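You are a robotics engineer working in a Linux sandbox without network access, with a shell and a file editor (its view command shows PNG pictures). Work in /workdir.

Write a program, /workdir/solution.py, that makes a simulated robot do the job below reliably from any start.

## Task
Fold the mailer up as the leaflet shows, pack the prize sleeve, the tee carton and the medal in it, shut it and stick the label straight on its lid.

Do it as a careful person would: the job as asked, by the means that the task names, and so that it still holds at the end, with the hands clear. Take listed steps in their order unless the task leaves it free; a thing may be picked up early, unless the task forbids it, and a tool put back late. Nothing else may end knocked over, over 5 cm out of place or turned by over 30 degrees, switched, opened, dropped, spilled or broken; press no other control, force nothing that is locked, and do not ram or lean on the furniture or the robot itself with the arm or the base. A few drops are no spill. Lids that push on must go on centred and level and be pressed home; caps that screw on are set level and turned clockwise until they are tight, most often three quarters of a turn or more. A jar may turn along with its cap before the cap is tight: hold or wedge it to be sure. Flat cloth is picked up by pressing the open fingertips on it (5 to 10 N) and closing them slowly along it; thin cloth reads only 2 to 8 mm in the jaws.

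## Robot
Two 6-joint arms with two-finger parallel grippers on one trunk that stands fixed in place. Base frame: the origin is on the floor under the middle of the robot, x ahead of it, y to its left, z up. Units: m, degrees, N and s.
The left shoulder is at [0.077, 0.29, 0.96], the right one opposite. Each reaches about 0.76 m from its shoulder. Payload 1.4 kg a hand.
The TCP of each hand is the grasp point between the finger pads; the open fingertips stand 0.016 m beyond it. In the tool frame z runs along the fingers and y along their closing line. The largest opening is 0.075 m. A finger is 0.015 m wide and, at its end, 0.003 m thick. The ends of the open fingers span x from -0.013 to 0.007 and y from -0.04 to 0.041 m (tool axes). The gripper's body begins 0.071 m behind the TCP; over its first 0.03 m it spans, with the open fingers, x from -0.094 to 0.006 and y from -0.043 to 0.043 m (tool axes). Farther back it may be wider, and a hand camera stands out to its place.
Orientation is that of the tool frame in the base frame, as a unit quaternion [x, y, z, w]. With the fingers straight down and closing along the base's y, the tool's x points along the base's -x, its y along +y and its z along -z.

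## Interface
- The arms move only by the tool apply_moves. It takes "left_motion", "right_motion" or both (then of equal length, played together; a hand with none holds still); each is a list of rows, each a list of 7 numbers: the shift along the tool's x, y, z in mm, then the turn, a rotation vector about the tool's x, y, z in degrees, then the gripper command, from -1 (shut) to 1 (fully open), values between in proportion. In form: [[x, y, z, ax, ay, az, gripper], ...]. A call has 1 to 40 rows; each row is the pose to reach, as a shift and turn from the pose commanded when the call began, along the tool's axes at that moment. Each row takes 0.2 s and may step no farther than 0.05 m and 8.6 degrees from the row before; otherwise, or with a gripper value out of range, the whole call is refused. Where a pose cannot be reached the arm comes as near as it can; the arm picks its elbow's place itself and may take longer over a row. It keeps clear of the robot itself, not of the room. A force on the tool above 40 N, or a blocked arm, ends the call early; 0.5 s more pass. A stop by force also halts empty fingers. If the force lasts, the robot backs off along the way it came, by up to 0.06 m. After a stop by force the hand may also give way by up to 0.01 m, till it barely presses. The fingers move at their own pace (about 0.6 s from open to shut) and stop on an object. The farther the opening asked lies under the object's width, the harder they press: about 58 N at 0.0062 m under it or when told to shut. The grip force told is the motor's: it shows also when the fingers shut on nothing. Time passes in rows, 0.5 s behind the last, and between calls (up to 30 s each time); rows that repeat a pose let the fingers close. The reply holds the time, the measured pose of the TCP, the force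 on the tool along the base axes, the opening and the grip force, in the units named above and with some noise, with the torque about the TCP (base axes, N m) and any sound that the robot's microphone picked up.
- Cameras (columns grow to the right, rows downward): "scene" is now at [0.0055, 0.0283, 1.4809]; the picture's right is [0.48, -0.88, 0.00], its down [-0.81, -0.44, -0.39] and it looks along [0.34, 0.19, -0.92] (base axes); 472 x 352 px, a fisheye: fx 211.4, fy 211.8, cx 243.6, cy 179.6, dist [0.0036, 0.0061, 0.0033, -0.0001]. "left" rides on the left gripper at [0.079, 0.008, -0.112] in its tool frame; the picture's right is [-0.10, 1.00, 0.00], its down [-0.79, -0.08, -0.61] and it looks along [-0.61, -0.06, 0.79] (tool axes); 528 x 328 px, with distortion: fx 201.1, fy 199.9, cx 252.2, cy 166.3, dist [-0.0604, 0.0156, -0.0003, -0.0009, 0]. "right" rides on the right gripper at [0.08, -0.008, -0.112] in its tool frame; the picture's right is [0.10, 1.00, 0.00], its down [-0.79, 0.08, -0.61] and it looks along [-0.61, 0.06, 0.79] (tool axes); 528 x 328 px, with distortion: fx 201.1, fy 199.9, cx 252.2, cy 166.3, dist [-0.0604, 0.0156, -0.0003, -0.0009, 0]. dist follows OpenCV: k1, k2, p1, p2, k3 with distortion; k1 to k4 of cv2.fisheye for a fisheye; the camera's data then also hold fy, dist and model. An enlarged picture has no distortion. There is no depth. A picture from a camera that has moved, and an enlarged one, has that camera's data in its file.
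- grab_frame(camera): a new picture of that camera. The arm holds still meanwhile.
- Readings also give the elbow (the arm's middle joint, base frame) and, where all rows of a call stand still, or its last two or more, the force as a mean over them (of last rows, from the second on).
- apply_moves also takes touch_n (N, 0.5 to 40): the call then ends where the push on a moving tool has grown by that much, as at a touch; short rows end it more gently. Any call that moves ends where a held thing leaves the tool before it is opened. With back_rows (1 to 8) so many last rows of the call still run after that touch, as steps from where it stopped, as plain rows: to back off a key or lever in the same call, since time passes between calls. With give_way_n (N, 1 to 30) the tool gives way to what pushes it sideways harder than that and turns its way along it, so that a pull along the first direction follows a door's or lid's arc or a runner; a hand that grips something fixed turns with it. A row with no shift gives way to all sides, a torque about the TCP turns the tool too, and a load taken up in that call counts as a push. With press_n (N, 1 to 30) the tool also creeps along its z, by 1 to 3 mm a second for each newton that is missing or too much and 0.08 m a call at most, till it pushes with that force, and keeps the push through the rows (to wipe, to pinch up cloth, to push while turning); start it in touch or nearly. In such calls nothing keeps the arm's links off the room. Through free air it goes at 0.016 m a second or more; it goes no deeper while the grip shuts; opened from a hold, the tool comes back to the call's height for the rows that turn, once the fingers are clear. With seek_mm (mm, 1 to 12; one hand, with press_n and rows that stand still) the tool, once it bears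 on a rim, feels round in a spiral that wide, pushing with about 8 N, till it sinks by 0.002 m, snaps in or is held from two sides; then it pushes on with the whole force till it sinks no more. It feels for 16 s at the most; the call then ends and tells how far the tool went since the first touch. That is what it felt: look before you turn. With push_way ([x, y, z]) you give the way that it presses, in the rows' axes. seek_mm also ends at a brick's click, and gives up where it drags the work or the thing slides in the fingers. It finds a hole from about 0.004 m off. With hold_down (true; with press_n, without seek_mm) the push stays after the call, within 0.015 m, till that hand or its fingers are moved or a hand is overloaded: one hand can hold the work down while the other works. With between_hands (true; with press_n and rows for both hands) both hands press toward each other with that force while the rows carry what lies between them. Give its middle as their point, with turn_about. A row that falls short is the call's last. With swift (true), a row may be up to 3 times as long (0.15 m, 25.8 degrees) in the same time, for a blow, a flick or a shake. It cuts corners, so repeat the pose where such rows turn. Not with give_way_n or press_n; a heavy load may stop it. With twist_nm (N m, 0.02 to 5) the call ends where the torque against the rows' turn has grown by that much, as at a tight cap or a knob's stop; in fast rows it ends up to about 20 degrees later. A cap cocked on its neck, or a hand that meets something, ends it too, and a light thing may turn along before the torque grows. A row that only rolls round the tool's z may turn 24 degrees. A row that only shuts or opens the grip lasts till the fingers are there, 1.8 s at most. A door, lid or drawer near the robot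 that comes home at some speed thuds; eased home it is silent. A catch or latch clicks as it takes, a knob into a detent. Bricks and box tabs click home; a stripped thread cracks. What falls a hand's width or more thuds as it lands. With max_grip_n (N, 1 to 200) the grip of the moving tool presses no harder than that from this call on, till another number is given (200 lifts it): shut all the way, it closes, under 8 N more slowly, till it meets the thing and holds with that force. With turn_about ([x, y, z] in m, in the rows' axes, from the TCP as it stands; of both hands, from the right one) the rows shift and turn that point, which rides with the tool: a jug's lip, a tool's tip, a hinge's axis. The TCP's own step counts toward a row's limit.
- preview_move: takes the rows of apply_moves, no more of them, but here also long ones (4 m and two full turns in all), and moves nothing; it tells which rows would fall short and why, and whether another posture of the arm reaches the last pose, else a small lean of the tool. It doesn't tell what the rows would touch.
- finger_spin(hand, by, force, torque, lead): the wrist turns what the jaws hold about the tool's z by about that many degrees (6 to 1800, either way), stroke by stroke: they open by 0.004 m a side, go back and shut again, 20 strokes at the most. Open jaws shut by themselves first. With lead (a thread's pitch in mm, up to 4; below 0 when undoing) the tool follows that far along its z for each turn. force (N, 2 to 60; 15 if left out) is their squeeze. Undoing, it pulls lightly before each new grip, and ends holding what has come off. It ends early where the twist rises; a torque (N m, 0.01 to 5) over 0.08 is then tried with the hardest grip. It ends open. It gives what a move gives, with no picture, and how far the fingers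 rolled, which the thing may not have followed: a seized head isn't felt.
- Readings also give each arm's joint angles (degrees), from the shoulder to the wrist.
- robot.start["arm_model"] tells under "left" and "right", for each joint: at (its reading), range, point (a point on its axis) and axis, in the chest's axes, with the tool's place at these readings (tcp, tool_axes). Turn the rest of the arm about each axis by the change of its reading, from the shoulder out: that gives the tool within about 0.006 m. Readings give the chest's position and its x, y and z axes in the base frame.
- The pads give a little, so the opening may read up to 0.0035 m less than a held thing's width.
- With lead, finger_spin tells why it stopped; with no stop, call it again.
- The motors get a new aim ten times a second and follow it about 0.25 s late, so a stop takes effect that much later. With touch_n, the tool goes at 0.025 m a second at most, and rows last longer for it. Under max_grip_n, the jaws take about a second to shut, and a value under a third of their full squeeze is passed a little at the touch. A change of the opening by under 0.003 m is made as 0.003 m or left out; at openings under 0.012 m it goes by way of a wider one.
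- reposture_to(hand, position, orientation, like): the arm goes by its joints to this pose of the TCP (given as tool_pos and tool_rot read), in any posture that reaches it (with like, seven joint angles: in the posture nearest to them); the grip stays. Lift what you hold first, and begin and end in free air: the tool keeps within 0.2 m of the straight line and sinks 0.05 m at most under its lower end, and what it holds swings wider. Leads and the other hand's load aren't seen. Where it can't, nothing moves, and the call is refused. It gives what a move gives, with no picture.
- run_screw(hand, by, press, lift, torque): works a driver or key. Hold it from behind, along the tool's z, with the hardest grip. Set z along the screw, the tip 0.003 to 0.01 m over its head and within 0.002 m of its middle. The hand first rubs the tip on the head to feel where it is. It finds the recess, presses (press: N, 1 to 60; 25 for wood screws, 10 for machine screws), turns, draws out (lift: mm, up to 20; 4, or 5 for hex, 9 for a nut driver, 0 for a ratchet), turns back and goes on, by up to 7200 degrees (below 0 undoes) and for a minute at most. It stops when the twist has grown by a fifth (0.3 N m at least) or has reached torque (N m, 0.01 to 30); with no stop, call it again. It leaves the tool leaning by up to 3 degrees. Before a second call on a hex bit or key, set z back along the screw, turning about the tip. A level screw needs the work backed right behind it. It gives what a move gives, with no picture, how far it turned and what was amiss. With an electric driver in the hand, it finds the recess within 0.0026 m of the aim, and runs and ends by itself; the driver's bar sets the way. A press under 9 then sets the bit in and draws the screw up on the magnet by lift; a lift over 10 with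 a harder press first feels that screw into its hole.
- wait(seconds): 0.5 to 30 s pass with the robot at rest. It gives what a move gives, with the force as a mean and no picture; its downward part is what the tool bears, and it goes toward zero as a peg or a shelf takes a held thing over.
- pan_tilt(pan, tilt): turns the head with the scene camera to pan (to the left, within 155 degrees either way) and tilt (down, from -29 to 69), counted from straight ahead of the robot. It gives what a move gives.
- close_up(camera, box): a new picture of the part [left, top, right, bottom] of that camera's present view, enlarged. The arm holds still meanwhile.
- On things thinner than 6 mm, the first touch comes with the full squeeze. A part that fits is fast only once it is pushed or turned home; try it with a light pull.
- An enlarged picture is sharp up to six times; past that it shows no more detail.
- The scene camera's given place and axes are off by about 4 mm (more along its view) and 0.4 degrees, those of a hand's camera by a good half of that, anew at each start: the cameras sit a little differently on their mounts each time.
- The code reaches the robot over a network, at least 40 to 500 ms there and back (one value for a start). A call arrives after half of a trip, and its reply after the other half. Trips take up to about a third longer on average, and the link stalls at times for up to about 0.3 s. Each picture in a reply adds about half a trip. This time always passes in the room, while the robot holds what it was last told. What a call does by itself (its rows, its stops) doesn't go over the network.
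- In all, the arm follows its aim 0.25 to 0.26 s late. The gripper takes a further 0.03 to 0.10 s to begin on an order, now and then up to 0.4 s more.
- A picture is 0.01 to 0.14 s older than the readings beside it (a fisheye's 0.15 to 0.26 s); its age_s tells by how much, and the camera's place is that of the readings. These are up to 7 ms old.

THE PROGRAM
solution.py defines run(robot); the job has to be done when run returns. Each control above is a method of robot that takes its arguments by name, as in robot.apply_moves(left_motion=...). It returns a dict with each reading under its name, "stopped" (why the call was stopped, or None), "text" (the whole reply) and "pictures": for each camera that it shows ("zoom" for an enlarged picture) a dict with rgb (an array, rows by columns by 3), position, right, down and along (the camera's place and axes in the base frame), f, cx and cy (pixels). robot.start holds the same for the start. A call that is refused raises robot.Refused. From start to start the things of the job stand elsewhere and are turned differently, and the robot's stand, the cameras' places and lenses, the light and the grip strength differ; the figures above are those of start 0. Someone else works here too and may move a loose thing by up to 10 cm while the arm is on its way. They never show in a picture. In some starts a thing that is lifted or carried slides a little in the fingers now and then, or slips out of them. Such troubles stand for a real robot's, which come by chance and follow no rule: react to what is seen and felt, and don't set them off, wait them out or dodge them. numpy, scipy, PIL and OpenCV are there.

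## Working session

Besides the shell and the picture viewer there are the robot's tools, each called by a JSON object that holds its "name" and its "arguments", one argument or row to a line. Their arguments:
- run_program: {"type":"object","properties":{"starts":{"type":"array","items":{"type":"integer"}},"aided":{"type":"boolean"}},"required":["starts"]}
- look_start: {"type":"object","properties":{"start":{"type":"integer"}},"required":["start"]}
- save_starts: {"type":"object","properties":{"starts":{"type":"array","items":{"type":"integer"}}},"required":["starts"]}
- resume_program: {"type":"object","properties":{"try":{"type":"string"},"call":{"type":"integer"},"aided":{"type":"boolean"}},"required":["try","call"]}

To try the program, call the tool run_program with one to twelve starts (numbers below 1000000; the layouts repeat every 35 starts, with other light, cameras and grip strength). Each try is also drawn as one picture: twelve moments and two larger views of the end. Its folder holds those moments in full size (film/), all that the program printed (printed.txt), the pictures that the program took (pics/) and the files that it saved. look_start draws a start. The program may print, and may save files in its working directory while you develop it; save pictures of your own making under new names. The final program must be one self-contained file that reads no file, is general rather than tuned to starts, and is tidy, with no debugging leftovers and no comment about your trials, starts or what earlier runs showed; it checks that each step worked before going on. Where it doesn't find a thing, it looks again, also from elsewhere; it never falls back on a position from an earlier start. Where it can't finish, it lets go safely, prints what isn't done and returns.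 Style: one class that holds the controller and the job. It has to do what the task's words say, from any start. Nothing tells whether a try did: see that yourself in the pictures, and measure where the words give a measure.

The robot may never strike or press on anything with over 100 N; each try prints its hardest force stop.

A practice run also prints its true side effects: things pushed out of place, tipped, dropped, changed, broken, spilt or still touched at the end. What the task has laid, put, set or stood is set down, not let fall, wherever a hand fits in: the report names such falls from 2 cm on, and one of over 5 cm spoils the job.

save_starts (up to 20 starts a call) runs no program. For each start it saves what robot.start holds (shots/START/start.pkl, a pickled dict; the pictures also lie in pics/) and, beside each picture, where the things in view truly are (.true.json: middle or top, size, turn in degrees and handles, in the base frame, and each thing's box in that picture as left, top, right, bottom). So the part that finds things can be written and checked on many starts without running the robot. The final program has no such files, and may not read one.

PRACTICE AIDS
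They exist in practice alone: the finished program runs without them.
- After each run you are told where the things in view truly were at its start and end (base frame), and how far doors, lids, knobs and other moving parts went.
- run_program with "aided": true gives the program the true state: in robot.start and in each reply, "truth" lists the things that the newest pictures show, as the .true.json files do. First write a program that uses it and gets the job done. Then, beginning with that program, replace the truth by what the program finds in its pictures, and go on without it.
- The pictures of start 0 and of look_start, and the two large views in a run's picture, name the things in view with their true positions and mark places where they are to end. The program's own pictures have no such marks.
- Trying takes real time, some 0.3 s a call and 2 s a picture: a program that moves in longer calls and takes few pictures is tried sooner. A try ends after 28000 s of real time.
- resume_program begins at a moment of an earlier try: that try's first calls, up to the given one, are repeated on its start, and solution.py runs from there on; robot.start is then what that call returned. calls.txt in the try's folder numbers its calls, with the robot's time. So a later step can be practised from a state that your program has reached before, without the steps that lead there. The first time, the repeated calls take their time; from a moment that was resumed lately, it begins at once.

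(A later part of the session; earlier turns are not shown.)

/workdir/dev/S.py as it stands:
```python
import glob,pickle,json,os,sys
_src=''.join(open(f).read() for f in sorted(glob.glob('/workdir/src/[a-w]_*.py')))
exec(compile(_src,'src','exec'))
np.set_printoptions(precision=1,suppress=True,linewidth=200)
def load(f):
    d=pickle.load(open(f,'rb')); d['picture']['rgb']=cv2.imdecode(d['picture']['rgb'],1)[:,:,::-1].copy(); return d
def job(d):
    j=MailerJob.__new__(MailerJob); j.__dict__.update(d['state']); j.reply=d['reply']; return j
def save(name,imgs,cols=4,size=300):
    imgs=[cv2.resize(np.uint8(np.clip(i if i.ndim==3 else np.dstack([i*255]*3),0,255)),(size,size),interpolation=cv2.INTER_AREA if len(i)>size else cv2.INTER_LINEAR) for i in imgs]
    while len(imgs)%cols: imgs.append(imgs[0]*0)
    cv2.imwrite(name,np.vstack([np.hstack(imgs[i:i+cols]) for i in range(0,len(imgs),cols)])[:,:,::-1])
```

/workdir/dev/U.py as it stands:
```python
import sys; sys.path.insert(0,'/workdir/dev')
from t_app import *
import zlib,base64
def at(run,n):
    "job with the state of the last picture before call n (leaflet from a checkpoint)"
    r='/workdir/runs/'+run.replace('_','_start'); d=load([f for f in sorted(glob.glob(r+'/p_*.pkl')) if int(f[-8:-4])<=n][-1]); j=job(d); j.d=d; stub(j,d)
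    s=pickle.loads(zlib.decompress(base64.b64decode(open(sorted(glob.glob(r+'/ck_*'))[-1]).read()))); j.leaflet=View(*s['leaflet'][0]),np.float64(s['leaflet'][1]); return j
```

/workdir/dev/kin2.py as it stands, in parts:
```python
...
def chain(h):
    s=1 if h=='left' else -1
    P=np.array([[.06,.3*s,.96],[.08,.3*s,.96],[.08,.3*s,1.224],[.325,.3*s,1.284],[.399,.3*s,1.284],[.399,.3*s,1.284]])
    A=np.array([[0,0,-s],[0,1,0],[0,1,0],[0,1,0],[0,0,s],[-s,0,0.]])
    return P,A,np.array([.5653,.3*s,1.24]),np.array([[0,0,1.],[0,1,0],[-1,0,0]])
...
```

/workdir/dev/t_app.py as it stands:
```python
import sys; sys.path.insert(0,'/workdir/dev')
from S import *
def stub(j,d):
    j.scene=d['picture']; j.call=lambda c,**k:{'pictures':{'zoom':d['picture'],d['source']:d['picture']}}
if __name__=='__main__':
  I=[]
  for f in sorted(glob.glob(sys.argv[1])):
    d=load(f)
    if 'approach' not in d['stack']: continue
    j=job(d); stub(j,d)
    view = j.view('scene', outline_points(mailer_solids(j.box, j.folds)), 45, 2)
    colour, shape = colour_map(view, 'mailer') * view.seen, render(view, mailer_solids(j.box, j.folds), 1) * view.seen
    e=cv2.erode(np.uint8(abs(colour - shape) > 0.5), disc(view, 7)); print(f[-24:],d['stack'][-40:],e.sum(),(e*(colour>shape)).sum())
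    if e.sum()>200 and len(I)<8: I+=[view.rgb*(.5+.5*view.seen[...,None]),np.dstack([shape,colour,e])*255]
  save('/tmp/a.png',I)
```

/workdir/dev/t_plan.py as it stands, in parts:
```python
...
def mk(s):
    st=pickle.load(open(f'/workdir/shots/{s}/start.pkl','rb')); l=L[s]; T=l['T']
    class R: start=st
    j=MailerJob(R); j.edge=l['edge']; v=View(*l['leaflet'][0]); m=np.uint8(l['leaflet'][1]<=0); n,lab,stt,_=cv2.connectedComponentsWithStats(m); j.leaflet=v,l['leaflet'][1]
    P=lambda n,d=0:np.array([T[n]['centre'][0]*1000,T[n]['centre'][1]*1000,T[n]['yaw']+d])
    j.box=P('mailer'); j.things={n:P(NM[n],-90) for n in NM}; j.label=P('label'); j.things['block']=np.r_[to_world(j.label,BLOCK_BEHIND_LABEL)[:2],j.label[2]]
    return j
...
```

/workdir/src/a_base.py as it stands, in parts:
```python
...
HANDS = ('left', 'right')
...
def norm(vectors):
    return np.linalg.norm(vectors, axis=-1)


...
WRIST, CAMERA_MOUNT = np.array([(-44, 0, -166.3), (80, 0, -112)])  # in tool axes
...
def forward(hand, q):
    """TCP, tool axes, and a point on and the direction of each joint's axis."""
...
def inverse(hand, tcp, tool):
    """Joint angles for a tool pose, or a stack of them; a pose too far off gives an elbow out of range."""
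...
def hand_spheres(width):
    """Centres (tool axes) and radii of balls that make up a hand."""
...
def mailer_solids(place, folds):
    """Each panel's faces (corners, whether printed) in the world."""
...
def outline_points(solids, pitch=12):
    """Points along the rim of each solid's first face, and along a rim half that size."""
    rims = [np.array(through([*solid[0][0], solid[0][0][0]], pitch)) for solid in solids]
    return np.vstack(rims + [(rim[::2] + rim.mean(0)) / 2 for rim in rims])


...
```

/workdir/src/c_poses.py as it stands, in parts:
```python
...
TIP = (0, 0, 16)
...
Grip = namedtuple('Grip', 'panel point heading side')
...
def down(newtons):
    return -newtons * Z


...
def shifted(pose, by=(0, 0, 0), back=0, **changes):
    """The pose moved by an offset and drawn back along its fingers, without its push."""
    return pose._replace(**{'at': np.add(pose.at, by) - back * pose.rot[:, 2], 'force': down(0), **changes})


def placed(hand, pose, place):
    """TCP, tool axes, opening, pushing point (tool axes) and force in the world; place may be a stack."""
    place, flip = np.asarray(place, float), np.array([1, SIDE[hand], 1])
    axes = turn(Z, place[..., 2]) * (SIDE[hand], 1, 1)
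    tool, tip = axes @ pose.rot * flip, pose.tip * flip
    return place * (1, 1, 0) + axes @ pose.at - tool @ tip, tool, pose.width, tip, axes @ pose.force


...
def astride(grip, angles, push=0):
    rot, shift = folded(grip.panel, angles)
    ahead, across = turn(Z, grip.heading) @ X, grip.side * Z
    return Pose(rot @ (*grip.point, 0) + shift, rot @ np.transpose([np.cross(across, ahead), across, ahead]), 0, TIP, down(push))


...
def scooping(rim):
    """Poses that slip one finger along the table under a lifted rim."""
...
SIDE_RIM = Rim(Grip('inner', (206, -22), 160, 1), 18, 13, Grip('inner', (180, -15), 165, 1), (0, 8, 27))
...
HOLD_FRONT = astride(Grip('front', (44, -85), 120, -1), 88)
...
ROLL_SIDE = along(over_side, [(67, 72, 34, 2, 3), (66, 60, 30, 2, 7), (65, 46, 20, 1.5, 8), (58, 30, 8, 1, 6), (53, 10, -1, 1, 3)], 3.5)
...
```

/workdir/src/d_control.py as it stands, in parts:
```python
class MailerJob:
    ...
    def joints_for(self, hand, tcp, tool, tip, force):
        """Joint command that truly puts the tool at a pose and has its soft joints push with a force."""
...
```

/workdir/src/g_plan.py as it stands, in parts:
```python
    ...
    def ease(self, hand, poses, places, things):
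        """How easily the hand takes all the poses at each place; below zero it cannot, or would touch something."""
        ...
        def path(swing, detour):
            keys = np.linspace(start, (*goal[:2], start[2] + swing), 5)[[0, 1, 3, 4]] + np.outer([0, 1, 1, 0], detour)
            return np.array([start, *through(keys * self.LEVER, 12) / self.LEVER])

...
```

```bash
cd /workdir; cat > /tmp/a.py <<'E'
import sys; sys.path.insert(0,'/workdir/dev')
from U import *
def show(run,n,pl,pr):
    j=at(run,n); print(run,n,j.box,'edge',j.edge, 'block', j.things['block'])
    S={}
    for h,p in (('left',pl),('right',pr)):
        a=placed(h,p,j.box); q=inverse(h,*a[:2]); f=forward(h,q); qc=j.joints_for(h,a[0],a[1],a[3],a[4])
        J=np.c_[np.cross(f[3],f[0]-f[2]),f[3]*100].T
        print(' ',h,'q',q.round(),'cmd',qc.round(),'elbow',f[2][2].round(),'j4',f[2][3].round(),'wrist',f[2][4].round(),'cam',(f[0]+f[1]@CAMERA_MOUNT).round(),'smin',np.linalg.svd(J)[1][-1].round())
        c,r=hand_spheres(p.width); S[h]=(np.vstack([c@f[1].T+f[0],f[2][3]]),np.r_[r,35])
    d=norm(S['left'][0][:,None]-S['right'][0])-S['left'][1][:,None]-S['right'][1]; i=np.unravel_index(d.argmin(),d.shape); print('  gap',d.min().round(),i,S['left'][0][i[0]].round(),S['right'][0][i[1]].round())
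H=shifted(HOLD_FRONT,force=down(12))
show('074_19',278,scooping(SIDE_RIM)[-1],H)
show('074_19',295,scooping(SIDE_RIM)[-1],H)
show('074_12',275,scooping(SIDE_RIM)[-1],H)
for r,n in (('0',394),('3',372),('7',330),('19',351)): show('074_'+r,n,H,ROLL_SIDE[-1])
E
python3 /tmp/a.py; grep -h "^27[4-8] \|^29[3-9] " runs/074_start19/moves.txt | cut -c1-140; tail -5 runs/074_start19/printed.txt
```

```text
074_19 278 [387.7  62.4 -83.5] edge 222.0 block [ 612.3  -87.7 -112.2]
  left q [-16.  36. 136.  -4.  35.   4.] cmd [-18.  38. 131.   3.  33.   3.] elbow [228. 350. 434.] j4 [317. 376. 199.] wrist [331. 380. 127.] cam [234. 299.  78.] smin 31.0
  right q [ 43.  32. 110.  18.  67. -50.] cmd [ 42.  37. 111.  22.  68. -49.] elbow [ 178. -191.  443.] j4 [324. -58. 287.] wrist [343. -40. 217.] cam [ 356. -120.  108.] smin 42.0
  gap 180.0 (np.int64(0), np.int64(5)) [350. 217.  41.] [346.  23.  89.]
074_19 295 [389.5  61.8 -84.2] edge 222.0 block [ 612.3  -87.7 -112.2]
  left q [-16.  37. 135.  -3.  34.   4.] cmd [-17.  39. 130.   5.  33.   2.] elbow [230. 349. 432.] j4 [323. 376. 199.] wrist [338. 380. 127.] cam [239. 301.  78.] smin 31.0
  right q [ 43.  32. 110.  17.  68. -50.] cmd [ 42.  37. 111.  22.  68. -48.] elbow [ 178. -191.  443.] j4 [324. -58. 286.] wrist [343. -40. 217.] cam [ 355. -120.  108.] smin 42.0
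  gap 180.0 (np.int64(0), np.int64(5)) [354. 217.  41.] [348.  23.  89.]
074_12 275 [390.   39.3 -83.9] edge 267.0 block [ 611.9 -168.5  -97.3]
  left q [-12.  36. 138. -12.  36.  11.] cmd [-11.  37. 137. -11.  36.  11.] elbow [230. 335. 435.] j4 [314. 353. 197.] wrist [336. 357. 127.] cam [239. 277.  78.] smin 31.0
  right q [ 40.  30. 114.  17.  66. -53.] cmd [ 40.  34. 115.  22.  70. -52.] elbow [ 177. -203.  449.] j4 [325. -79. 287.] wrist [344. -63. 217.] cam [ 356. -143.  108.] smin 42.0
  gap 180.0 (np.int64(0), np.int64(5)) [354. 195.  41.] [348.   1.  89.]
074_0 394 [389.5  60.5 -83. ] edge 270.0 block [ 653.6 -263.2  -62.6]
  left q [ 30.  18. 132.   9.  68. -50.] cmd [ 28.  21. 134.  14.  68. -52.] elbow [150. 249. 471.] j4 [299. 163. 286.] wrist [322. 150. 217.] cam [316. 230. 108.] smin 45.0
  right q [ 45.  39. 105.  14. 108.  34.] cmd [ 46.  41. 103.  15. 106.  35.] elbow [ 192. -168.  424.] j4 [328. -32. 260.] wrist [347. -12. 192.] cam [264. -24.  86.] smin 41.0
  gap 35.0 (np.int64(17), np.int64(22)) [353.  89. 167.] [364. -10. 160.]
074_3 372 [391.9 116.5 -84.3] edge 189.0 block [ 415.4 -297.7  -83.5]
  left q [ 19.  16. 136.  13.  64. -62.] cmd [ 23.  16. 141.  12.  68. -60.] elbow [146. 270. 474.] j4 [307. 214. 288.] wrist [326. 207. 217.] cam [322. 288. 108.] smin 45.0
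  right q [ 50.  47.  90.  23. 110.  41.] cmd [ 52.  45.  94.  18. 110.  43.] elbow [ 197. -136.  400.] j4 [332.  25. 261.] wrist [348.  45. 192.] cam [265.  35.  86.] smin 37.0
  gap 35.0 (np.int64(17), np.int64(22)) [356. 146. 167.] [365.  46. 160.]
074_7 330 [389.   58.7 -83.8] edge 273.0 block [ 600.1 -311.8  -78.9]
  left q [ 30.  19. 132.   9.  67. -50.] cmd [ 31.  22. 133.  13.  71. -50.] elbow [150. 248. 470.] j4 [300. 162. 287.] wrist [322. 149. 217.] cam [318. 229. 108.] smin 45.0
  right q [ 45.  39. 106.  14. 108.  35.] cmd [ 46.  39. 107.  11. 107.  36.] elbow [ 191. -168.  425.] j4 [326. -33. 261.] wrist [346. -13. 192.] cam [262. -24.  86.] smin 41.0
  gap 35.0 (np.int64(17), np.int64(22)) [353.  88. 167.] [363. -12. 160.]
074_19 351 [392.1  60.  -83.9] edge 222.0 block [ 612.3  -87.7 -112.2]
  left q [ 29.  19. 131.  10.  67. -51.] cmd [ 26.  24. 130.  18.  67. -54.] elbow [152. 248. 470.] j4 [303. 163. 287.] wrist [326. 150. 217.] cam [321. 231. 108.] smin 45.0
  right q [ 45.  40. 105.  14. 108.  35.] cmd [ 45.  41. 104.  15. 105.  37.] elbow [ 193. -167.  424.] j4 [329. -31. 261.] wrist [349. -12. 192.] cam [266. -23.  86.] smin 41.0
  gap 35.0 (np.int64(17), np.int64(22)) [356.  89. 167.] [366. -11. 160.]
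274 fold_side>lift>pinch>park>travel l tip [ 407.1 -120.   218.7] lag [-1.5  3.3 -1.3] w 74.9 F [-1. -1. -1.]
276 fold_side>lift>approach>travel l tip [206.9 -15.4  73.8] lag [-0.4 -0.1 -0.3] w 39.8 F [-0.  1.  1.]
278 fold_side>lift>move l tip [185.  -11.4  19.9] lag [ 1.4 16.4  0.8] w 39.8 F [ 0. -0.  0.]
294 fold_side>lift>move l tip [174.9  -8.9  19.6] lag [5.  6.6 0.4] w 39.8 F [-0.  1.  0.]
295 fold_side>lift>clamp>move l tip [175.5  -8.6  25.6] lag [5.9 2.1 4.4] w 2.3 F [-0. -0.  1.]
296 fold_side>bend>move l tip [154.2 -10.2  68.9] lag [ 4.   4.7 -0.7] w 2.3 F [0. 2. 1.]
297 fold_side>release>draw_off l tip [176.4 -27.9 136.1] lag [1.3 0.3 0.5] w 40.3 F [ 1.  0. -1.]
298 fold_side>release>park>travel l tip [ 404.5 -125.6  220.6] lag [-1.1  1.6  0.6] w 74.9 F [-0. -1. -0.]
299 fold_side>release>draw_off r tip [ 65.1 -52.1 111.5] lag [-1.1 -3.  -3.4] w 29.6 F [ 0. -1. -2.]
retry 283 folding the left side wall : a move was cut short (stopped in row 13 (left hand): the force on the tool passe
retry 487 laying the label on : a move was cut short (out of reach)
retry 496 laying the label on : the label was not found
retry 503 laying the label on : the label was not found
halt at 17
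```

```bash
cd /workdir; W=200 dev/lg 074_start7 395 450 | grep -v grip; echo; W=200 dev/lg 074_start19 405 490 | grep -v grip; for r in 7:398:432 19:405:490; do IFS=: read a b c <<< $r; awk -v b=$b -v c=$c '$1>=b&&$1<=c' runs/074_start$a/moves.txt | grep -v "travel\|draw_off\|take" | sed -E 's/fold_//; s/ +/ /g' | cut -c1-120; done
```

```text
397 == STEP 12 packing the medal
398 watch [398.1 68.3 -82.1] m0.86 err [ 0.1 0.3 -0.1] F=89 B=91 Lo=88 Ro=88 Lt=88(85) Rt=89 Li=90(95) Ri=90 Lfe=90 Rfe=91 Lbe=84 Rbe=78
401 measure medal scene [ 354.6 -381.6 -144.1] err [-5.4 2.4 -1.1]
403 measure medal right [ 355.8 -382.7 -144.1] err [-4.2 1.3 -1.1]
406 measure medal right None 
410 watch [398.3 68.2 -82. ] m0.79 err [ 0.3 0.2 -0. ] F=89 B=91 Lo=89 Ro=91 Lt=88(85) Rt=89(82) Li=90 Ri=90(97) Lfe=90 Rfe=91 Lbe=84 Rbe=78
415 == STEP 13 folding the left wing
431 watch [399. 66.8 -82.2] m0.79 err [-1. -1.2 -0.2] F=89 B=91 Lo=88 Ro=89 Lt=87(85) Rt=89 Li=90(95) Ri=90 Lfe=90 Rfe=91 Lbe=84 Rbe=78 Lw=93
431 == STEP 14 folding the right wing
447 watch [394.5 69.2 -84.6] m0.84 err [-0.5 -0.8 -0.6] F=89 B=92 Lo=88 Ro=89 Lt=87 Rt=89 Li=90(93) Ri=90 Lfe=90 Rfe=91 Lbe=83 Rbe=78 Lw=89 Rw=37
447 FAILED folding the right wing : the right wing fold did not stay
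447 == STEP 14 folding the right wing

405 measure medal right None 
409 watch [405.4 78.4 -84.2] m0.84 err [-1.6 -3.6 0.8] F=90 B=89 Lo=89 Ro=90 Lt=88(80) Rt=89(83) Li=90 Ri=90(96) Lfe=87 Rfe=87 Lbe=83 Rbe=79
414 == STEP 13 folding the left wing
430 watch [406.2 78.6 -84.3] m0.83 err [-0.8 -4.4 -0.3] F=90 B=91 Lo=88 Ro=88 Lt=89(80) Rt=89 Li=91(99) Ri=90 Lfe=87 Rfe=87 Lbe=83 Rbe=79 Lw=93
430 == STEP 14 folding the right wing
446 watch [406. 82.8 -84.2] m0.85 err [-1. -2.2 -0.2] F=90 B=88 T=4(-0) Lo=90 Ro=87 Lt=93(81) Rt=89 Li=95(98) Ri=90 Lfe=87 Rfe=88 Lbe=82 Rbe=77 Lw=90 Rw=94
446 == STEP 15 folding the flap
457 watch [417.3 87.1 -83.8] m0.83 err [-1.7 -2.9 0.2] F=90 B=88 L=4 T=49 Lo=90 Ro=86 Lt=94(81) Rt=88 Li=96(98) Ri=90 Lfe=87 Rfe=88 Lbe=81 Rbe=77 Lw=90 Rw=94
457 == STEP 16 shutting the lid
470 watch [418.1 85.8 -84.2] m0.97 err [-0.9 -3.2 -0.2] F=89 B=90 L=106 T=90 Lo=89 Ro=88 Lt=95(81) Rt=88 Li=96 Ri=90 Lfe=87 Rfe=88 Lbe=81 Rbe=78 Lw=90 Rw=94
470 == STEP 17 laying the label on
471 watch [418.1 85.7 -84.2] m0.98 err [-0.9 -3.3 -0.2] F=89 B=90 L=107 T=90 Lo=89 Ro=88 Lt=95(81) Rt=88 Li=97 Ri=90 Lfe=87 Rfe=88 Lbe=81 Rbe=78 Lw=90 Rw=94
472 measure label scene None 
473 measure label scene [ 598.4 -82. -112.2] err [ 0.4 -5. -0.2]
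479 measure label scene [417.1 67.4 -84.4] err [ 2.1 -3.6 -0.4]
482 watch [418.8 84. 96. ] m0.93 F=89 B=90 L=107(91) T=90 Lo=90 Ro=88 Lt=95(81) Rt=88(83) Li=97 Ri=90(96) Lfe=87 Rfe=88 Lbe=81 Rbe=78 Lw=90 Rw=94
483 ! lay_label>move left (row 15: joint 6 at its end (1 is at the shoulder); short by 0.004 m and 7.0 degrees)
484 ! lay_label>move left (row 1: joint 6 at its end (1 is at the shoulder); short by 0.005 m and 8.0 degrees)
485 ! lay_label>move left (row 1: joint 6 at its end (1 is at the shoulder); short by 0.003 m and 7.0 degrees)
486 ! lay_label>move left (row 1: joint 6 at its end (1 is at the shoulder); short by 0.004 m and 8.0 degrees)
487 ! lay_label>move left (row 1: joint 6 at its end (1 is at the shoulder); short by 0.003 m and 8.0 degrees)
487 FAILED laying the label on : a move was cut short (out of reach)
489 == STEP 17 laying the label on
490 watch [418.4 85.7 95.8] m0.92 err [ -0.6 -3.3 179.8] F=89 B=89 L=107(91) T=90 Lo=88 Ro=89 Lt=95(81) Rt=88 Li=97 Ri=90 Lfe=87 Rfe=88 Lbe=81 Rbe=80 Lw=90 Rw=93
404 pack>pick>move r tip [ 441.1 -105.4 8.2] lag [-1. -1. 0.3] w 75.0 F [-3. 0. 1.]
405 pack>pick>clamp>move r tip [ 440.6 -106.3 6.7] lag [-2. -0.6 -1.3] w 49.8 F [ 0. -1. 0.]
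407 pack>pick>move r tip [ 440.3 -104. 33.1] lag [ 0.4 -0. 0.2] w 49.8 F [-1. 0. -2.]
409 pack>move r tip [ 24.1 -26.9 82.4] lag [-1.8 -0.4 -1.6] w 49.8 F [-3. -3. -1.]
411 pack>set_down>move r tip [25.8 4.6 31.7] lag [-2.1 -2. -1. ] w 49.8 F [ 0. -0. 0.]
412 pack>set_down>move r tip [27. 2.2 25.9] lag [-4.2 -3.4 -2.7] w 49.8 F [ 0. -0. 3.]
421 wing>move r tip [ 79.7 -27.6 41. ] lag [-0.5 0.2 -0.9] w 8.9 F [0. 2. 9.]
424 wing>move l tip [60. 50.4 98.5] lag [ 3.4 2.5 -0.1] w 52.7 F [-2. 2. 1.]
425 wing>move l tip [50.9 44.7 95.8] lag [-1.9 5.9 -2.7] w 10.4 F [-4. 2. -0.]
426 wing>wait
427 wing>move l tip [162.4 51.5 128.1] lag [-0.4 0.8 -0.6] w 62.4 F [-0. 0. -0.]
406 pack>pick>move r tip [ 297.8 -114.5 32. ] lag [ 1.2 -0.5 -1. ] w 49.7 F [-0. 0. -1.]
408 pack>move r tip [ 25.4 -26.3 84.3] lag [-1.1 -1.5 0.3] w 49.7 F [-0. -1. 0.]
410 pack>set_down>move r tip [26.4 4.8 31.6] lag [-1.8 -2.4 -1. ] w 49.7 F [0. 0. 0.]
411 pack>set_down>move r tip [27.2 3.5 27.5] lag [-3. -3.4 -1.1] w 49.7 F [1. 1. 3.]
420 wing>move r tip [ 79.7 -27.2 42.1] lag [-0.2 0.2 0.1] w 9.1 F [2. 1. 7.]
423 wing>move l tip [61.5 50.7 98.8] lag [3.5 3.8 0.1] w 52.8 F [-2. 2. 0.]
424 wing>move l tip [50.9 44.3 95.4] lag [-2. 6. -3.1] w 9.6 F [ 1. 1. -1.]
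425 wing>wait
426 wing>move l tip [164.5 51.2 128. ] lag [-0.8 2.9 -0.7] w 61.9 F [-3. -2. -1.]
436 wing>move l tip [ 82.2 -25. 42.3] lag [1.7 2.3 0.2] w 9.1 F [0. 0. 9.]
439 wing>move r tip [62.4 51.6 98. ] lag [ 5.1 -3.9 -0.7] w 53.6 F [-2. -2. -0.]
440 wing>move r tip [51.8 40.9 95.1] lag [-3.9 -7.4 -3.4] w 27.3 F [ 1. 0. -1.]
441 wing>wait
442 wing>move r tip [161. 51.3 125.9] lag [-0.4 0.3 -2.9] w 61.6 F [-4. 0. -1.]
452 flap>bend>move r tip [ 22.5 35.8 153.6] lag [-2.1 2.2 -0. ] w 2.1 F [-3. -1. 4.]
453 flap>bend>wait
454 flap>bend>move r tip [ 24.9 33.6 168. ] lag [ 1.5 0.2 -1.8] w 2.1 F [-0. -1. 0.]
460 shut_lid>move r tip [ 12. 44. 189.2] lag [3. 0.9 3.7] w 55.9 F [3. 3. 2.]
461 shut_lid>move r tip [ 11.1 -22.6 74.6] lag [-0.7 1.3 8.4] w 31.7 F [-2. -1. 9.]
462 shut_lid>move r tip [ 11. -19.6 73.5] lag [1.6 1.7 6.7] w 31.7 F [-1. -1. 8.]
463 shut_lid>move r tip [ 15.8 -31.1 79.6] lag [ 5.8 -3.9 -5.7] w 64.2 F [ 0. -0. 2.]
464 shut_lid>move r tip [ 13.8 -31.9 83.3] lag [ 5. -2.1 -4.1] w 64.2 F [ 0. 0. -0.]
465 shut_lid>move r tip [ 13.8 -35.8 69. ] lag [ 1.3 -2.6 -2.4] w 64.2 F [0. 0. 2.]
466 shut_lid>move r tip [ 19.1 -38.5 58.8] lag [ 4.2 -5.6 -4. ] w 64.2 F [-1. -1. 11.]
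467 shut_lid>wait
475 lay_label>move l tip [-175.2 147.4 66.9] lag [ 0.7 1.3 -1.1] w 30.4 F [-2. 1. 1.]
476 lay_label>move l tip [-175.1 144.3 65.7] lag [ 2.2 -0.7 0.5] w 0.3 F [ 1. -0. 0.]
477 lay_label>move l tip [-175.6 149.5 130. ] lag [ 0.1 2.3 -4.9] w 0.3 F [ 0. -0. -1.]
483 lay_label>move l tip [ 9.6 2.8 118.9] lag [-39.3 -20.6 52.9] w 0.3 F [-1. -0. -2.]
484 lay_label>move l tip [ 9.3 1.5 120.7] lag [-38.1 -20.2 54.6] w 0.3 F [-1. -0. -2.] r tip [-509.2 247.4 220.3] lag [0
485 lay_label>move l tip [ 10.3 2.9 119.8] lag [-39.4 -21.3 53.8] w 0.3 F [-0. 0. -0.] r tip [-509.5 248.4 219.7] lag [-
486 lay_label>move l tip [ 11.8 1.5 122. ] lag [-37.9 -22.6 55.8] w 0.3 F [ 1. 1. -1.] r tip [-510.1 248.9 219.9] lag [-
487 lay_label>move l tip [ 12.3 1.5 122.2] lag [-37.9 -23.1 56.1] w 0.3 F [ 0. 1. -0.] r tip [-509.9 248.8 220. ] lag [-
```

```bash
cd /workdir; for r in 7:432:480; do IFS=: read a b c <<< $r; awk -v b=$b -v c=$c '$1>=b&&$1<=c' runs/074_start$a/moves.txt | grep -v "travel\|draw_off\|take\|wait" | sed -E 's/fold_//; s/ +/ /g' | cut -c1-120; done; W=200 dev/lg 074_start7 448 490 | grep watch; python3 dev/show.py runs/074_start7/p_0447.pkl runs/074_start7/p_0439.pkl; cat dev/show.py | head -20
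```

```text
437 wing>move l tip [ 81.5 -27.8 40.5] lag [-0.9 1.3 -1.4] w 9.2 F [-0. -1. 8.]
440 wing>move r tip [74.8 65.9 99.8] lag [ 20.4 -13.8 1.4] w 53.4 F [ 1. -5. 0.]
441 wing>move r tip [68. 56.8 99. ] lag [ 13.5 -21.3 0.7] w 12.9 F [-2. -7. 2.]
443 wing>move r tip [162.7 52.1 128. ] lag [ 0.5 -1.3 -0.8] w 62.4 F [-4. -0. -2.]
453 wing>move l tip [ 79.8 -27.7 41.8] lag [-0.6 -0.3 -0.1] w 9.2 F [ 0. -1. 8.]
456 wing>move r tip [ 52. 55.1 105.5] lag [7.6 6.3 6.5] w 53.0 F [-1. -1. -1.]
457 wing>move r tip [45.7 45.7 98.7] lag [ 0. -1.1 -0.1] w 14.0 F [-3. -2. 0.]
459 wing>move r tip [161.9 52.1 127.2] lag [ 0.5 -0.4 -1.6] w 61.6 F [ 0. 1. -1.]
469 wing>move l tip [ 80.1 -28.5 39.7] lag [-1.4 -0.1 -2.2] w 8.9 F [ 1. -0. 9.]
472 wing>move r tip [ 52.4 56.1 105.6] lag [8.6 6. 6.5] w 53.6 F [-4. -1. -0.]
473 wing>move r tip [45.2 46.7 98. ] lag [ 1.1 -0.6 -0.8] w 18.9 F [-3. -2. 0.]
475 wing>move r tip [162.3 51.2 128.3] lag [-0.5 -0.9 -0.5] w 61.9 F [-3. 0. -2.]
463 watch [395. 68.5 -84.7] m0.83 err [-0. -0.5 -0.7] F=89 B=91 Lo=88 Ro=89 Lt=87 Rt=89 Li=90(93) Ri=90 Lfe=90 Rfe=91 Lbe=82 Rbe=79 Lw=89 Rw=27
479 watch [394.9 68.6 -84.8] m0.83 err [-0.1 -0.4 -0.8] F=89 B=91 Lo=88 Ro=89 Lt=86 Rt=88 Li=90(94) Ri=90 Lfe=90 Rfe=92 Lbe=81 Rbe=79 Lw=89 Rw=27
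# show.py file... : pictures with the believed shapes drawn in
import sys; sys.path.insert(0,'/workdir/dev')
from S import *
def draw(f,extra=None,scale=None):
    d=load(f); j=job(d); cam=j.camera(d['source'],d['picture']); im=d['picture']['rgb']; s=scale or 640/max(im.shape); im=cv2.resize(im,None,fx=s,fy=s,interpolation=cv2.INTER_CUBIC)
    solids=(mailer_solids(j.box,j.folds) if j.box is not None else [])+[x for n,p in j.things.items() for x in thing_solids(n,p)]
    for solid in ([] if os.environ.get('BARE') else extra(j,d) if extra else solids):
        for face,pr in solid:
            if pr and ((face+TABLE)/1000-cam['position']).dot(cam['along']).min()>0.02: cv2.polylines(im,[np.int32(((project(cam,face)+.5)*s-.5)*8)],True,(255,255,0),1,cv2.LINE_AA,3)
    cv2.putText(im,f[-22:-4],(5,15),0,.5,(255,0,0)); return im
def sheet(I,cols=2,name='/tmp/a.png'):
    h=max(i.shape[0] for i in I); w=max(i.shape[1] for i in I); I=[np.pad(i,((0,h-i.shape[0]),(0,w-i.shape[1]),(0,0))) for i in I]; cols=min(cols,len(I))
    while len(I)%cols: I.append(I[0]*0)
    cv2.imwrite(name,np.vstack([np.hstack(I[i:i+cols]) for i in range(0,len(I),cols)])[:,:,::-1])
if __name__=='__main__': sheet([draw(f) for f in sys.argv[1:]])
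```

View /tmp/a.png

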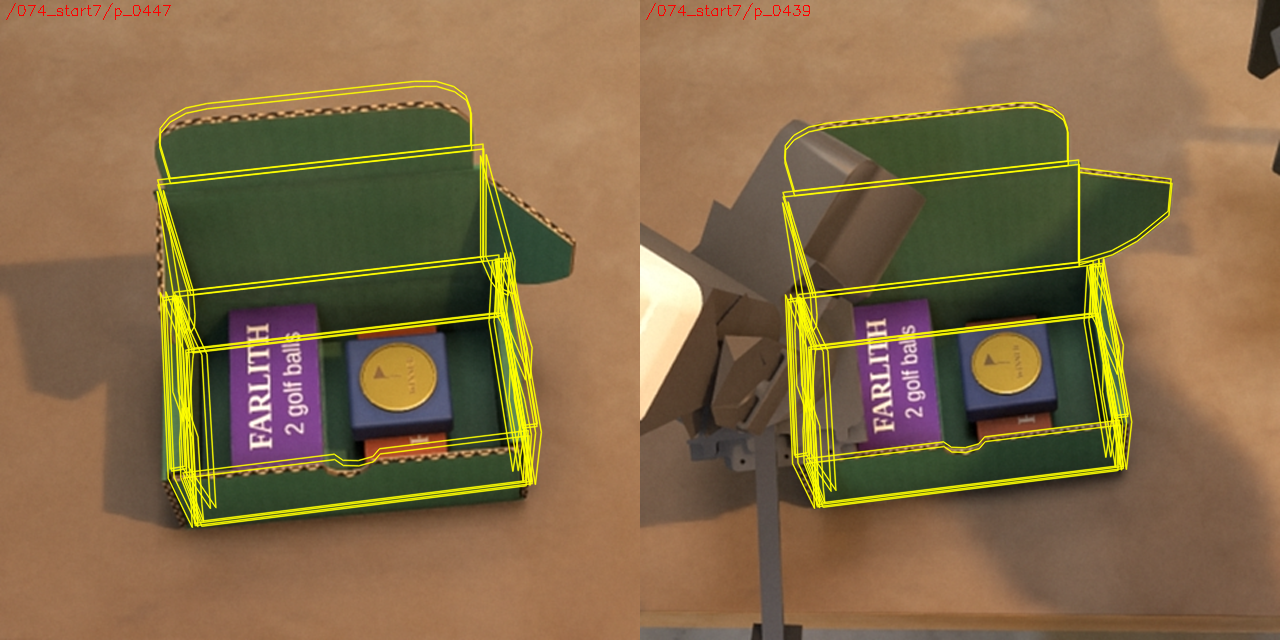

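```bash
cd /workdir; for r in runs/05[5-9]* runs/06*; do f=$(ls $r/log.txt $r/printed.txt 2>/dev/null); n=$(cat $f | grep -ci "wing\|Lw"); [ "$n" -gt 0 ] && echo -n "${r#runs/}:$n "; done; echo; r=$(ls -d runs/06[0-8]* | tail -3); for x in $r; do echo $x; cat $x/printed.txt | tail -8 | cut -c1-220; done
```

```text
055_start12:5 057_start12:7 059_start12:4 060_start12:8 061_start12:28 062_start12:31 063_start12:20 064_start12:15 065_start12:11 066_start12:8 067_start12:8 068_start12:1 
runs/066_start12
runs/067_start12
runs/068_start12
```

```bash
cd /workdir; for x in 061 063 064 065 066 067; do echo $x; grep -i "wing\|Lw" runs/${x}_start12/log.txt | sed -E 's/ +/ /g' | awk 'NR<=3||NR%6==0' | cut -c1-230 | head -5; done; cat dev/t_plan.py
```

```text
061
[2] look s F=89.1 L=-1.0 T=0.0 Lo=89.5 Lt=83.3 Li=96.0 Lfe=89.4 Lbe=89.4 Lw=-14.0 Rw=-1.4 | box [0. 0. 1.] -89.0 0
[9] look opri F=89.1 B=89.1 L=-1.0 T=0.0 Lo=89.5 Lt=83.3 Li=96.0 Lfe=89.4 Lbe=89.4 Lw=-14.0 | box [-1. 1. 1.] -89.0 0
[15] look pri F=89.2 L=-1.0 T=0.0 Lo=89.5 Lt=83.3 Li=96.0 Lfe=89.4 Lbe=89.4 Lw=-14.0 Rw=-1.4 | box [-0.9 5. 1. ] -90.0 0
[47] look w0 F=89.4 B=89.6 L=-0.9 Lt=83.3 Lw=-14.2 Ro=89.7 Rt=85.3 Ri=95.2 Rfe=89.4 Rw=-1.4 | box [0. 0. 1.] -90.0 0
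[67] look w90 F=89.4 Lo=89.7 Lt=83.2 Li=97.2 Lfe=89.4 Lw=1.3 Ro=89.5 Rt=84.7 Ri=94.6 Rw=11.0 | box [-2. 0.1 2. ] -88.0 0
063
[2] look None F=89.5 L=0.4 T=0.0 Lo=89.5 Lt=82.8 Li=96.4 Lfe=89.4 Lw=78.8 Rt=83.9 Rw=79.4 | box [0. 0. 1.] -88.0 0
[6] look fg B=90.0 L=-3.3 T=0.9 Lt=82.8 Lw=78.8 Ro=89.5 Rt=83.9 Ri=95.3 Rfe=89.4 Rw=79.4 | box [1. 1. 1.] -88.0 0
[8] look f97 F=89.5 B=89.8 L=1.0 T=91.1 Lw=78.8 Ro=89.5 Rt=83.9 Ri=95.3 Rfe=89.4 Rw=79.4 | box [1.1 2. 7. ] -87.0 7
[16] look l15 B=90.9 L=5.2 T=52.3 Lt=82.8 Lw=78.8 Ro=89.5 Rt=83.9 Ri=95.3 Rfe=89.4 Rw=79.4 | box [-0.3 -9. 1. ] -91.0 0
[29] look c46_90 F=89.5 B=91.3 L=7.0 T=58.2 Lt=82.8 Lw=78.7 Ro=89.5 Rt=83.9 Ri=95.3 Rw=79.3 | box [-1.2 0.7 1. ] -107.0 0
064
[2] look None F=89.5 L=0.4 T=0.0 Lo=89.5 Lt=82.8 Li=96.4 Lfe=89.4 Lw=78.8 Rt=83.9 Rw=79.4 | box [0. 0. 1.] -88.0 0
[6] look fg B=89.9 L=-3.5 T=1.4 Lt=82.8 Lw=78.8 Ro=89.5 Rt=83.9 Ri=95.3 Rfe=89.4 Rw=79.4 | box [0. 1. 2.] -88.0 0
[8] look f97 F=89.5 B=89.7 L=1.0 T=90.9 Lw=78.8 Ro=89.5 Rt=83.9 Ri=95.3 Rfe=89.4 Rw=79.4 | box [1.1 3. 7. ] -87.0 6
[17] look c14_62 B=91.1 L=9.6 T=68.9 Lt=82.8 Lw=78.8 Ro=89.5 Rt=83.9 Ri=95.3 Rfe=89.4 Rw=79.4 | box [0. 0. 1.] -88.0 0
[29] look rel F=89.5 B=91.4 L=40.2 T=61.6 Lw=87.5 Ro=89.5 Rt=83.9 Ri=95.3 Rfe=89.4 Rw=87.5 | box [-4.9 3.2 1. ] -91.0 0
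065
[2] look None F=89.5 L=0.4 T=0.0 Lo=89.5 Lt=82.8 Li=96.4 Lfe=89.4 Lw=78.8 Rt=83.9 Rw=79.4 | box [0. 0. 1.] -88.0 0
[9] look frest F=89.5 B=89.6 L=-0.8 T=52.8 Lw=78.8 Ro=89.5 Rt=83.9 Ri=95.3 Rfe=89.4 Rw=79.4 | box [-0.9 4. 1. ] -88.0 0
[16] look c17_97 F=89.5 B=91.3 L=10.8 T=103.6 Lt=82.8 Lw=78.8 Ro=89.5 Rt=83.9 Ri=95.3 Rw=79.4 | box [0. 0. 1.] -88.0 0
[22] look c45_130 F=89.5 B=91.4 L=26.0 T=141.9 Lw=83.6 Ro=89.5 Rt=83.9 Ri=95.3 Rfe=89.4 Rw=83.3 | box [-0. -1. 1.] -88.0 0
066
[2] look None F=89.5 L=0.4 T=0.0 Lo=89.5 Lt=82.8 Li=96.4 Lfe=89.4 Lw=78.8 Rt=83.9 Rw=79.4 | box [0. 0. 1.] -88.0 0
[9] look frest F=89.5 B=89.6 L=-1.2 T=52.2 Lw=78.8 Ro=89.5 Rt=83.9 Ri=95.3 Rfe=89.4 Rw=79.4 | box [-1.8 7.1 1. ] -88.0 0
[15] look sq F=89.5 B=91.3 L=12.8 T=141.9 Lt=82.8 Lw=78.8 Ro=89.5 Rt=83.9 Ri=95.3 Rw=79.4 | box [-0.1 -2. 1. ] -88.0 0
[21] look down F=89.9 B=91.4 L=81.0 T=71.8 Lw=88.7 Ro=89.5 Rt=83.9 Ri=95.3 Rfe=89.4 Rw=88.7 | box [ 1.8 -7.1 1. ] -89.0 0
067
[2] look None F=89.5 L=0.4 T=0.0 Lo=89.5 Lt=82.8 Li=96.4 Lfe=89.4 Lw=78.8 Rt=83.9 Rw=79.4 | box [0. 0. 1.] -88.0 0
[9] look frest F=89.5 B=89.9 L=1.3 T=50.6 Lw=78.8 Ro=89.5 Rt=83.9 Ri=95.3 Rfe=89.4 Rw=79.4 | box [-1.6 12.1 1. ] -88.0 0
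[14] look in F=89.5 B=91.3 L=66.7 T=131.8 Lw=88.3 Ro=89.5 Rt=83.9 Ri=95.3 Rfe=89.4 Rw=88.3 | box [0. 0. 1.] -88.0 0
[20] look None F=89.4 B=91.3 L=76.1 T=100.7 Lw=88.6 Ro=89.5 Rt=84.0 Ri=95.3 Rfe=89.4 Rw=88.6 | box [ 1. -1. 1.] -88.0 0
import sys,time; sys.path.insert(0,'/workdir/dev')
from S import *
NM={'sleeve':'prize sleeve','tee carton':'tee carton','medal':'medal'}
L=pickle.load(open('/workdir/data/layouts.pkl','rb'))
def mk(s):
    st=pickle.load(open(f'/workdir/shots/{s}/start.pkl','rb')); l=L[s]; T=l['T']
    class R: start=st
    j=MailerJob(R); j.edge=l['edge']; v=View(*l['leaflet'][0]); m=np.uint8(l['leaflet'][1]<=0); n,lab,stt,_=cv2.connectedComponentsWithStats(m); j.leaflet=v,l['leaflet'][1]
    P=lambda n,d=0:np.array([T[n]['centre'][0]*1000,T[n]['centre'][1]*1000,T[n]['yaw']+d])
    j.box=P('mailer'); j.things={n:P(NM[n],-90) for n in NM}; j.label=P('label'); j.things['block']=np.r_[to_world(j.label,BLOCK_BEHIND_LABEL)[:2],j.label[2]]
    return j
if __name__=='__main__':
  for s in map(int,sys.argv[1:]) if sys.argv[1:] else range(35):
    j=mk(s); t=time.time(); j.plan(); place,folds=j.box,{}; w=[]
    for n,g in j.stations.items(): w.append(j.box_ease(folds,j.way(place,g,folds)).min()); place,folds=g,STATIONS[n][0]
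    print(s,int(j.edge),j.things['block'][:2].astype(int),' '.join(f"{n[0]}{n.split()[-1][0]}({p[0]:.0f},{p[1]:.0f},{p[2]:.0f})={j.fitness(n,p)[0]:.0f}" .replace('=9','') for n,p in j.stations.items()),'way',[(i,round(x)) for i,x in enumerate(w) if x<5],f'{time.time()-t:.0f}s',flush=True)
```

```bash
cd /workdir; cat > /tmp/a.py <<'E'
import sys; sys.path.insert(0,'/workdir/dev')
from t_plan import *
j=mk(7); j.leaflet=None; j.edge=200
G=np.array(list(product(range(330,481,15),range(-60,181,20),range(-138,-30,6))),float)
for hd in (215,225,235,245):
  for side in (1,-1):
    g=Grip('wing',(103,162),hd,side); P=[astride(g,(89,0,a)) for a in (-10,30,70,110,145)]+[shifted(astride(g,(89,0,0)),45*Z,32),shifted(astride(g,(89,0,88)),40*Z,40)]
    c,r=hand_spheres(0); p=P[4]; tcp=p.at-p.rot@TIP; B=c@p.rot.T+tcp
    f={'front':88,'back':89,'left wing':88}; pts=outline_points(mailer_solids((0,0,0),dict(f,**{f'{h} {n}':90 for h in HANDS for n in chain('inner')})),5); pts=pts[pts[:,0]<70]
    gap=(norm(B[:,None]-pts)-r[:,None]).min()
    E={h:j.ease(h,P,G,{}) for h in HANDS}; both=np.minimum(*E.values())
    print(hd,side,'cam z',(tcp+p.rot@CAMERA_MOUNT).round(),'gap %.0f'%gap,'both',both.max().round(1),G[both.argmax()],(both>5).sum(),{h:((E[h]>5).sum(),G[E[h]>5][:,2].min(initial=0),G[E[h]>5][:,2].max(initial=-200)) for h in HANDS},[j.ease(h,P,(400,70,-84),{}).round() for h in HANDS])
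E
python3 /tmp/a.py | sed 's/np.float64//g; s/np.int64//g; s/array//g'
```

```text
Traceback (most recent call last):
  File "/tmp/a.py", line 2, in <module>
    from t_plan import *
  File "/workdir/dev/t_plan.py", line 4, in <module>
    L=pickle.load(open('/workdir/data/layouts.pkl','rb'))
                  ~~~~^^^^^^^^^^^^^^^^^^^^^^^^^^^^^^^^^^
FileNotFoundError: [Errno 2] No such file or directory: '/workdir/data/layouts.pkl'
```

```bash
cd /workdir; ls; ls data | head; du -sh data shots runs; ls shots/7 shots/7/pics; grep -l "layouts.pkl" dev/*.py; cat dev/S.py; cat dev/keep; cat dev/t_app.py | head -30
```

```text
data
dev
ov0.png
ov12.png
ov24.png
pics
runs
shots
solution.py
src
start0
survey.py
t.png
t2.png
069
old
pics
prev
prev_arm.pkl
358M	data
77M	shots
851M	runs
shots/7:
pics
start.pkl

shots/7/pics:
000_left.json
000_left.png
000_left.true.json
000_right.json
000_right.png
000_right.true.json
000_scene.json
000_scene.png
000_scene.true.json
dev/t_find35.py
dev/t_plan.py
import glob,pickle,json,os,sys
_src=''.join(open(f).read() for f in sorted(glob.glob('/workdir/src/[a-w]_*.py')))
exec(compile(_src,'src','exec'))
np.set_printoptions(precision=1,suppress=True,linewidth=200)
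def load(f):
    d=pickle.load(open(f,'rb')); d['picture']['rgb']=cv2.imdecode(d['picture']['rgb'],1)[:,:,::-1].copy(); return d
def job(d):
    j=MailerJob.__new__(MailerJob); j.__dict__.update(d['state']); j.reply=d['reply']; return j
def save(name,imgs,cols=4,size=300):
    imgs=[cv2.resize(np.uint8(np.clip(i if i.ndim==3 else np.dstack([i*255]*3),0,255)),(size,size),interpolation=cv2.INTER_AREA if len(i)>size else cv2.INTER_LINEAR) for i in imgs]
    while len(imgs)%cols: imgs.append(imgs[0]*0)
    cv2.imwrite(name,np.vstack([np.hstack(imgs[i:i+cols]) for i in range(0,len(imgs),cols)])[:,:,::-1])
#!/usr/bin/env python3
# keep RUNGLOB: copies watch/measure/approach pictures (with truth) to data/pics
import sys,glob,pickle,shutil,os
os.makedirs('/workdir/data/pics',exist_ok=True); n=0
for f in sorted(glob.glob(f'/workdir/runs/{sys.argv[1]}/p_*.pkl')):
    d=pickle.load(open(f,'rb')); k=d['stack'].split('>')[-2:]
    if k[-1]=='view' and k[0]!='calibrate' and 'calibrate' not in d['stack']:
        r,c=f.split('/')[-2:]; shutil.copy(f,f"/workdir/data/pics/{k[0]}_{r.replace('start','')}_{c[2:]}"); n+=1
print(n)
import sys; sys.path.insert(0,'/workdir/dev')
from S import *
def stub(j,d):
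    j.scene=d['picture']; j.call=lambda c,**k:{'pictures':{'zoom':d['picture'],d['source']:d['picture']}}
if __name__=='__main__':
  I=[]
  for f in sorted(glob.glob(sys.argv[1])):
    d=load(f)
    if 'approach' not in d['stack']: continue
    j=job(d); stub(j,d)
    view = j.view('scene', outline_points(mailer_solids(j.box, j.folds)), 45, 2)
    colour, shape = colour_map(view, 'mailer') * view.seen, render(view, mailer_solids(j.box, j.folds), 1) * view.seen
    e=cv2.erode(np.uint8(abs(colour - shape) > 0.5), disc(view, 7)); print(f[-24:],d['stack'][-40:],e.sum(),(e*(colour>shape)).sum())
    if e.sum()>200 and len(I)<8: I+=[view.rgb*(.5+.5*view.seen[...,None]),np.dstack([shape,colour,e])*255]
  save('/tmp/a.png',I)
```

```bash
cd /workdir; cat dev/t_find35.py; ls data/069 | head -3; ls data/069 | wc -l; ls data/old data/prev | head -8; ls data/pics | wc -l; ls runs | grep -c .; ls runs | sed 's/_.*//' | uniq -c | tail -8
```

```text
import sys,time; sys.path.insert(0,'/workdir/dev')
from S import *
NM={'sleeve':'prize sleeve','tee carton':'tee carton','medal':'medal','label':'label'}
imgs=[]; L={}
for s in range(35):
    st=pickle.load(open(f'/workdir/shots/{s}/start.pkl','rb')); T={t['name']:t for f in glob.glob(f'/workdir/shots/{s}/pics/*.true.json') for t in json.load(open(f))['things']}
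    class R: start=st
    j=MailerJob(R); j.call=lambda c,**k:st; j.find_table(); v=j.overview(); out=[]
    for n in NM:
        p=search(v,colour_map(v,n),lambda p:thing_solids(n,p),MIDDLE,range(-180,0,20),2)
        out.append(round(norm(p[:2]-np.array(T[NM[n]]['centre'][:2])*1000)) if NM[n] in T else None)
    print(s,j.edge,out,[n for n in('label block','leaflet','mailer') if n not in T]); imgs.append(np.rot90(v.rgb*(0.4+0.8*v.seen[...,None]))[:,::-1]); L[s]=dict(edge=j.edge,leaflet=j.leaflet,T=T)
save('/tmp/m.png',imgs,7,220); pickle.dump({s:dict(l,leaflet=(tuple(l['leaflet'][0]),l['leaflet'][1])) for s,l in L.items()},open('/workdir/data/layouts.pkl','wb'))
0
10
17
6
data/old:
057_267_zoom.json
057_267_zoom.png
057_269_zoom.json
057_269_zoom.png
057_274_zoom.json
057_274_zoom.png
057_334_zoom.json
1103
99
      1 067
      1 068
      6 069
      4 070
      2 071
      1 072
      5 073
     12 074
```

```bash
cd /workdir; python3 dev/t_find35.py | tail -3; python3 /tmp/a.py | sed 's/np.float64//g; s/np.int64//g; s/array//g'
```

```text
32 315.0 [709, 15, 14, 480] ['label block', 'leaflet']
33 222.0 [16, 16, 13, 598] ['label block', 'leaflet']
34 312.0 [14, 736, 7, 706] ['label block', 'leaflet']
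215 1 cam z [-77. -53. 124.] gap 5 both 0.7 [375.   0. -90.] 0 {'left': ((145), (-108.0), (-66.0)), 'right': ((80), (-96.0), (-66.0))} [([5.]), ([-25.])]
215 -1 cam z [ -2.   2. 254.] gap -2 both -10.5 [375. 160. -72.] 0 {'left': ((0), (0.0), (-200.0)), 'right': ((0), (0.0), (-200.0))} [([-21.]), ([-32.])]
225 1 cam z [-74. -51. 150.] gap -1 both 9.0 [375.   0. -90.] 12 {'left': ((386), (-114.0), (-60.0)), 'right': ((177), (-102.0), (-66.0))} [([9.]), ([-16.])]
225 -1 cam z [ 19.  16. 262.] gap 1 both -9.8 [375. 160. -72.] 0 {'left': ((0), (0.0), (-200.0)), 'right': ((0), (0.0), (-200.0))} [([-17.]), ([-28.])]
235 1 cam z [-67. -45. 175.] gap -6 both 9.0 [330. -60. -96.] 110 {'left': ((585), (-114.0), (-54.0)), 'right': ((254), (-108.0), (-66.0))} [([9.]), ([-6.])]
235 -1 cam z [ 40.  31. 265.] gap 9 both -11.3 [375. 160. -72.] 0 {'left': ((0), (0.0), (-200.0)), 'right': ((0), (0.0), (-200.0))} [([-17.]), ([-26.])]
245 1 cam z [-57. -38. 198.] gap -12 both 9.0 [ 330.  -60. -102.] 200 {'left': ((759), (-114.0), (-48.0)), 'right': ((326), (-114.0), (-66.0))} [([9.]), ([1.])]
245 -1 cam z [ 62.  46. 264.] gap 5 both -12.5 [ 420.  140. -108.] 0 {'left': ((0), (0.0), (-200.0)), 'right': ((0), (0.0), (-200.0))} [([-17.]), ([-25.])]
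```

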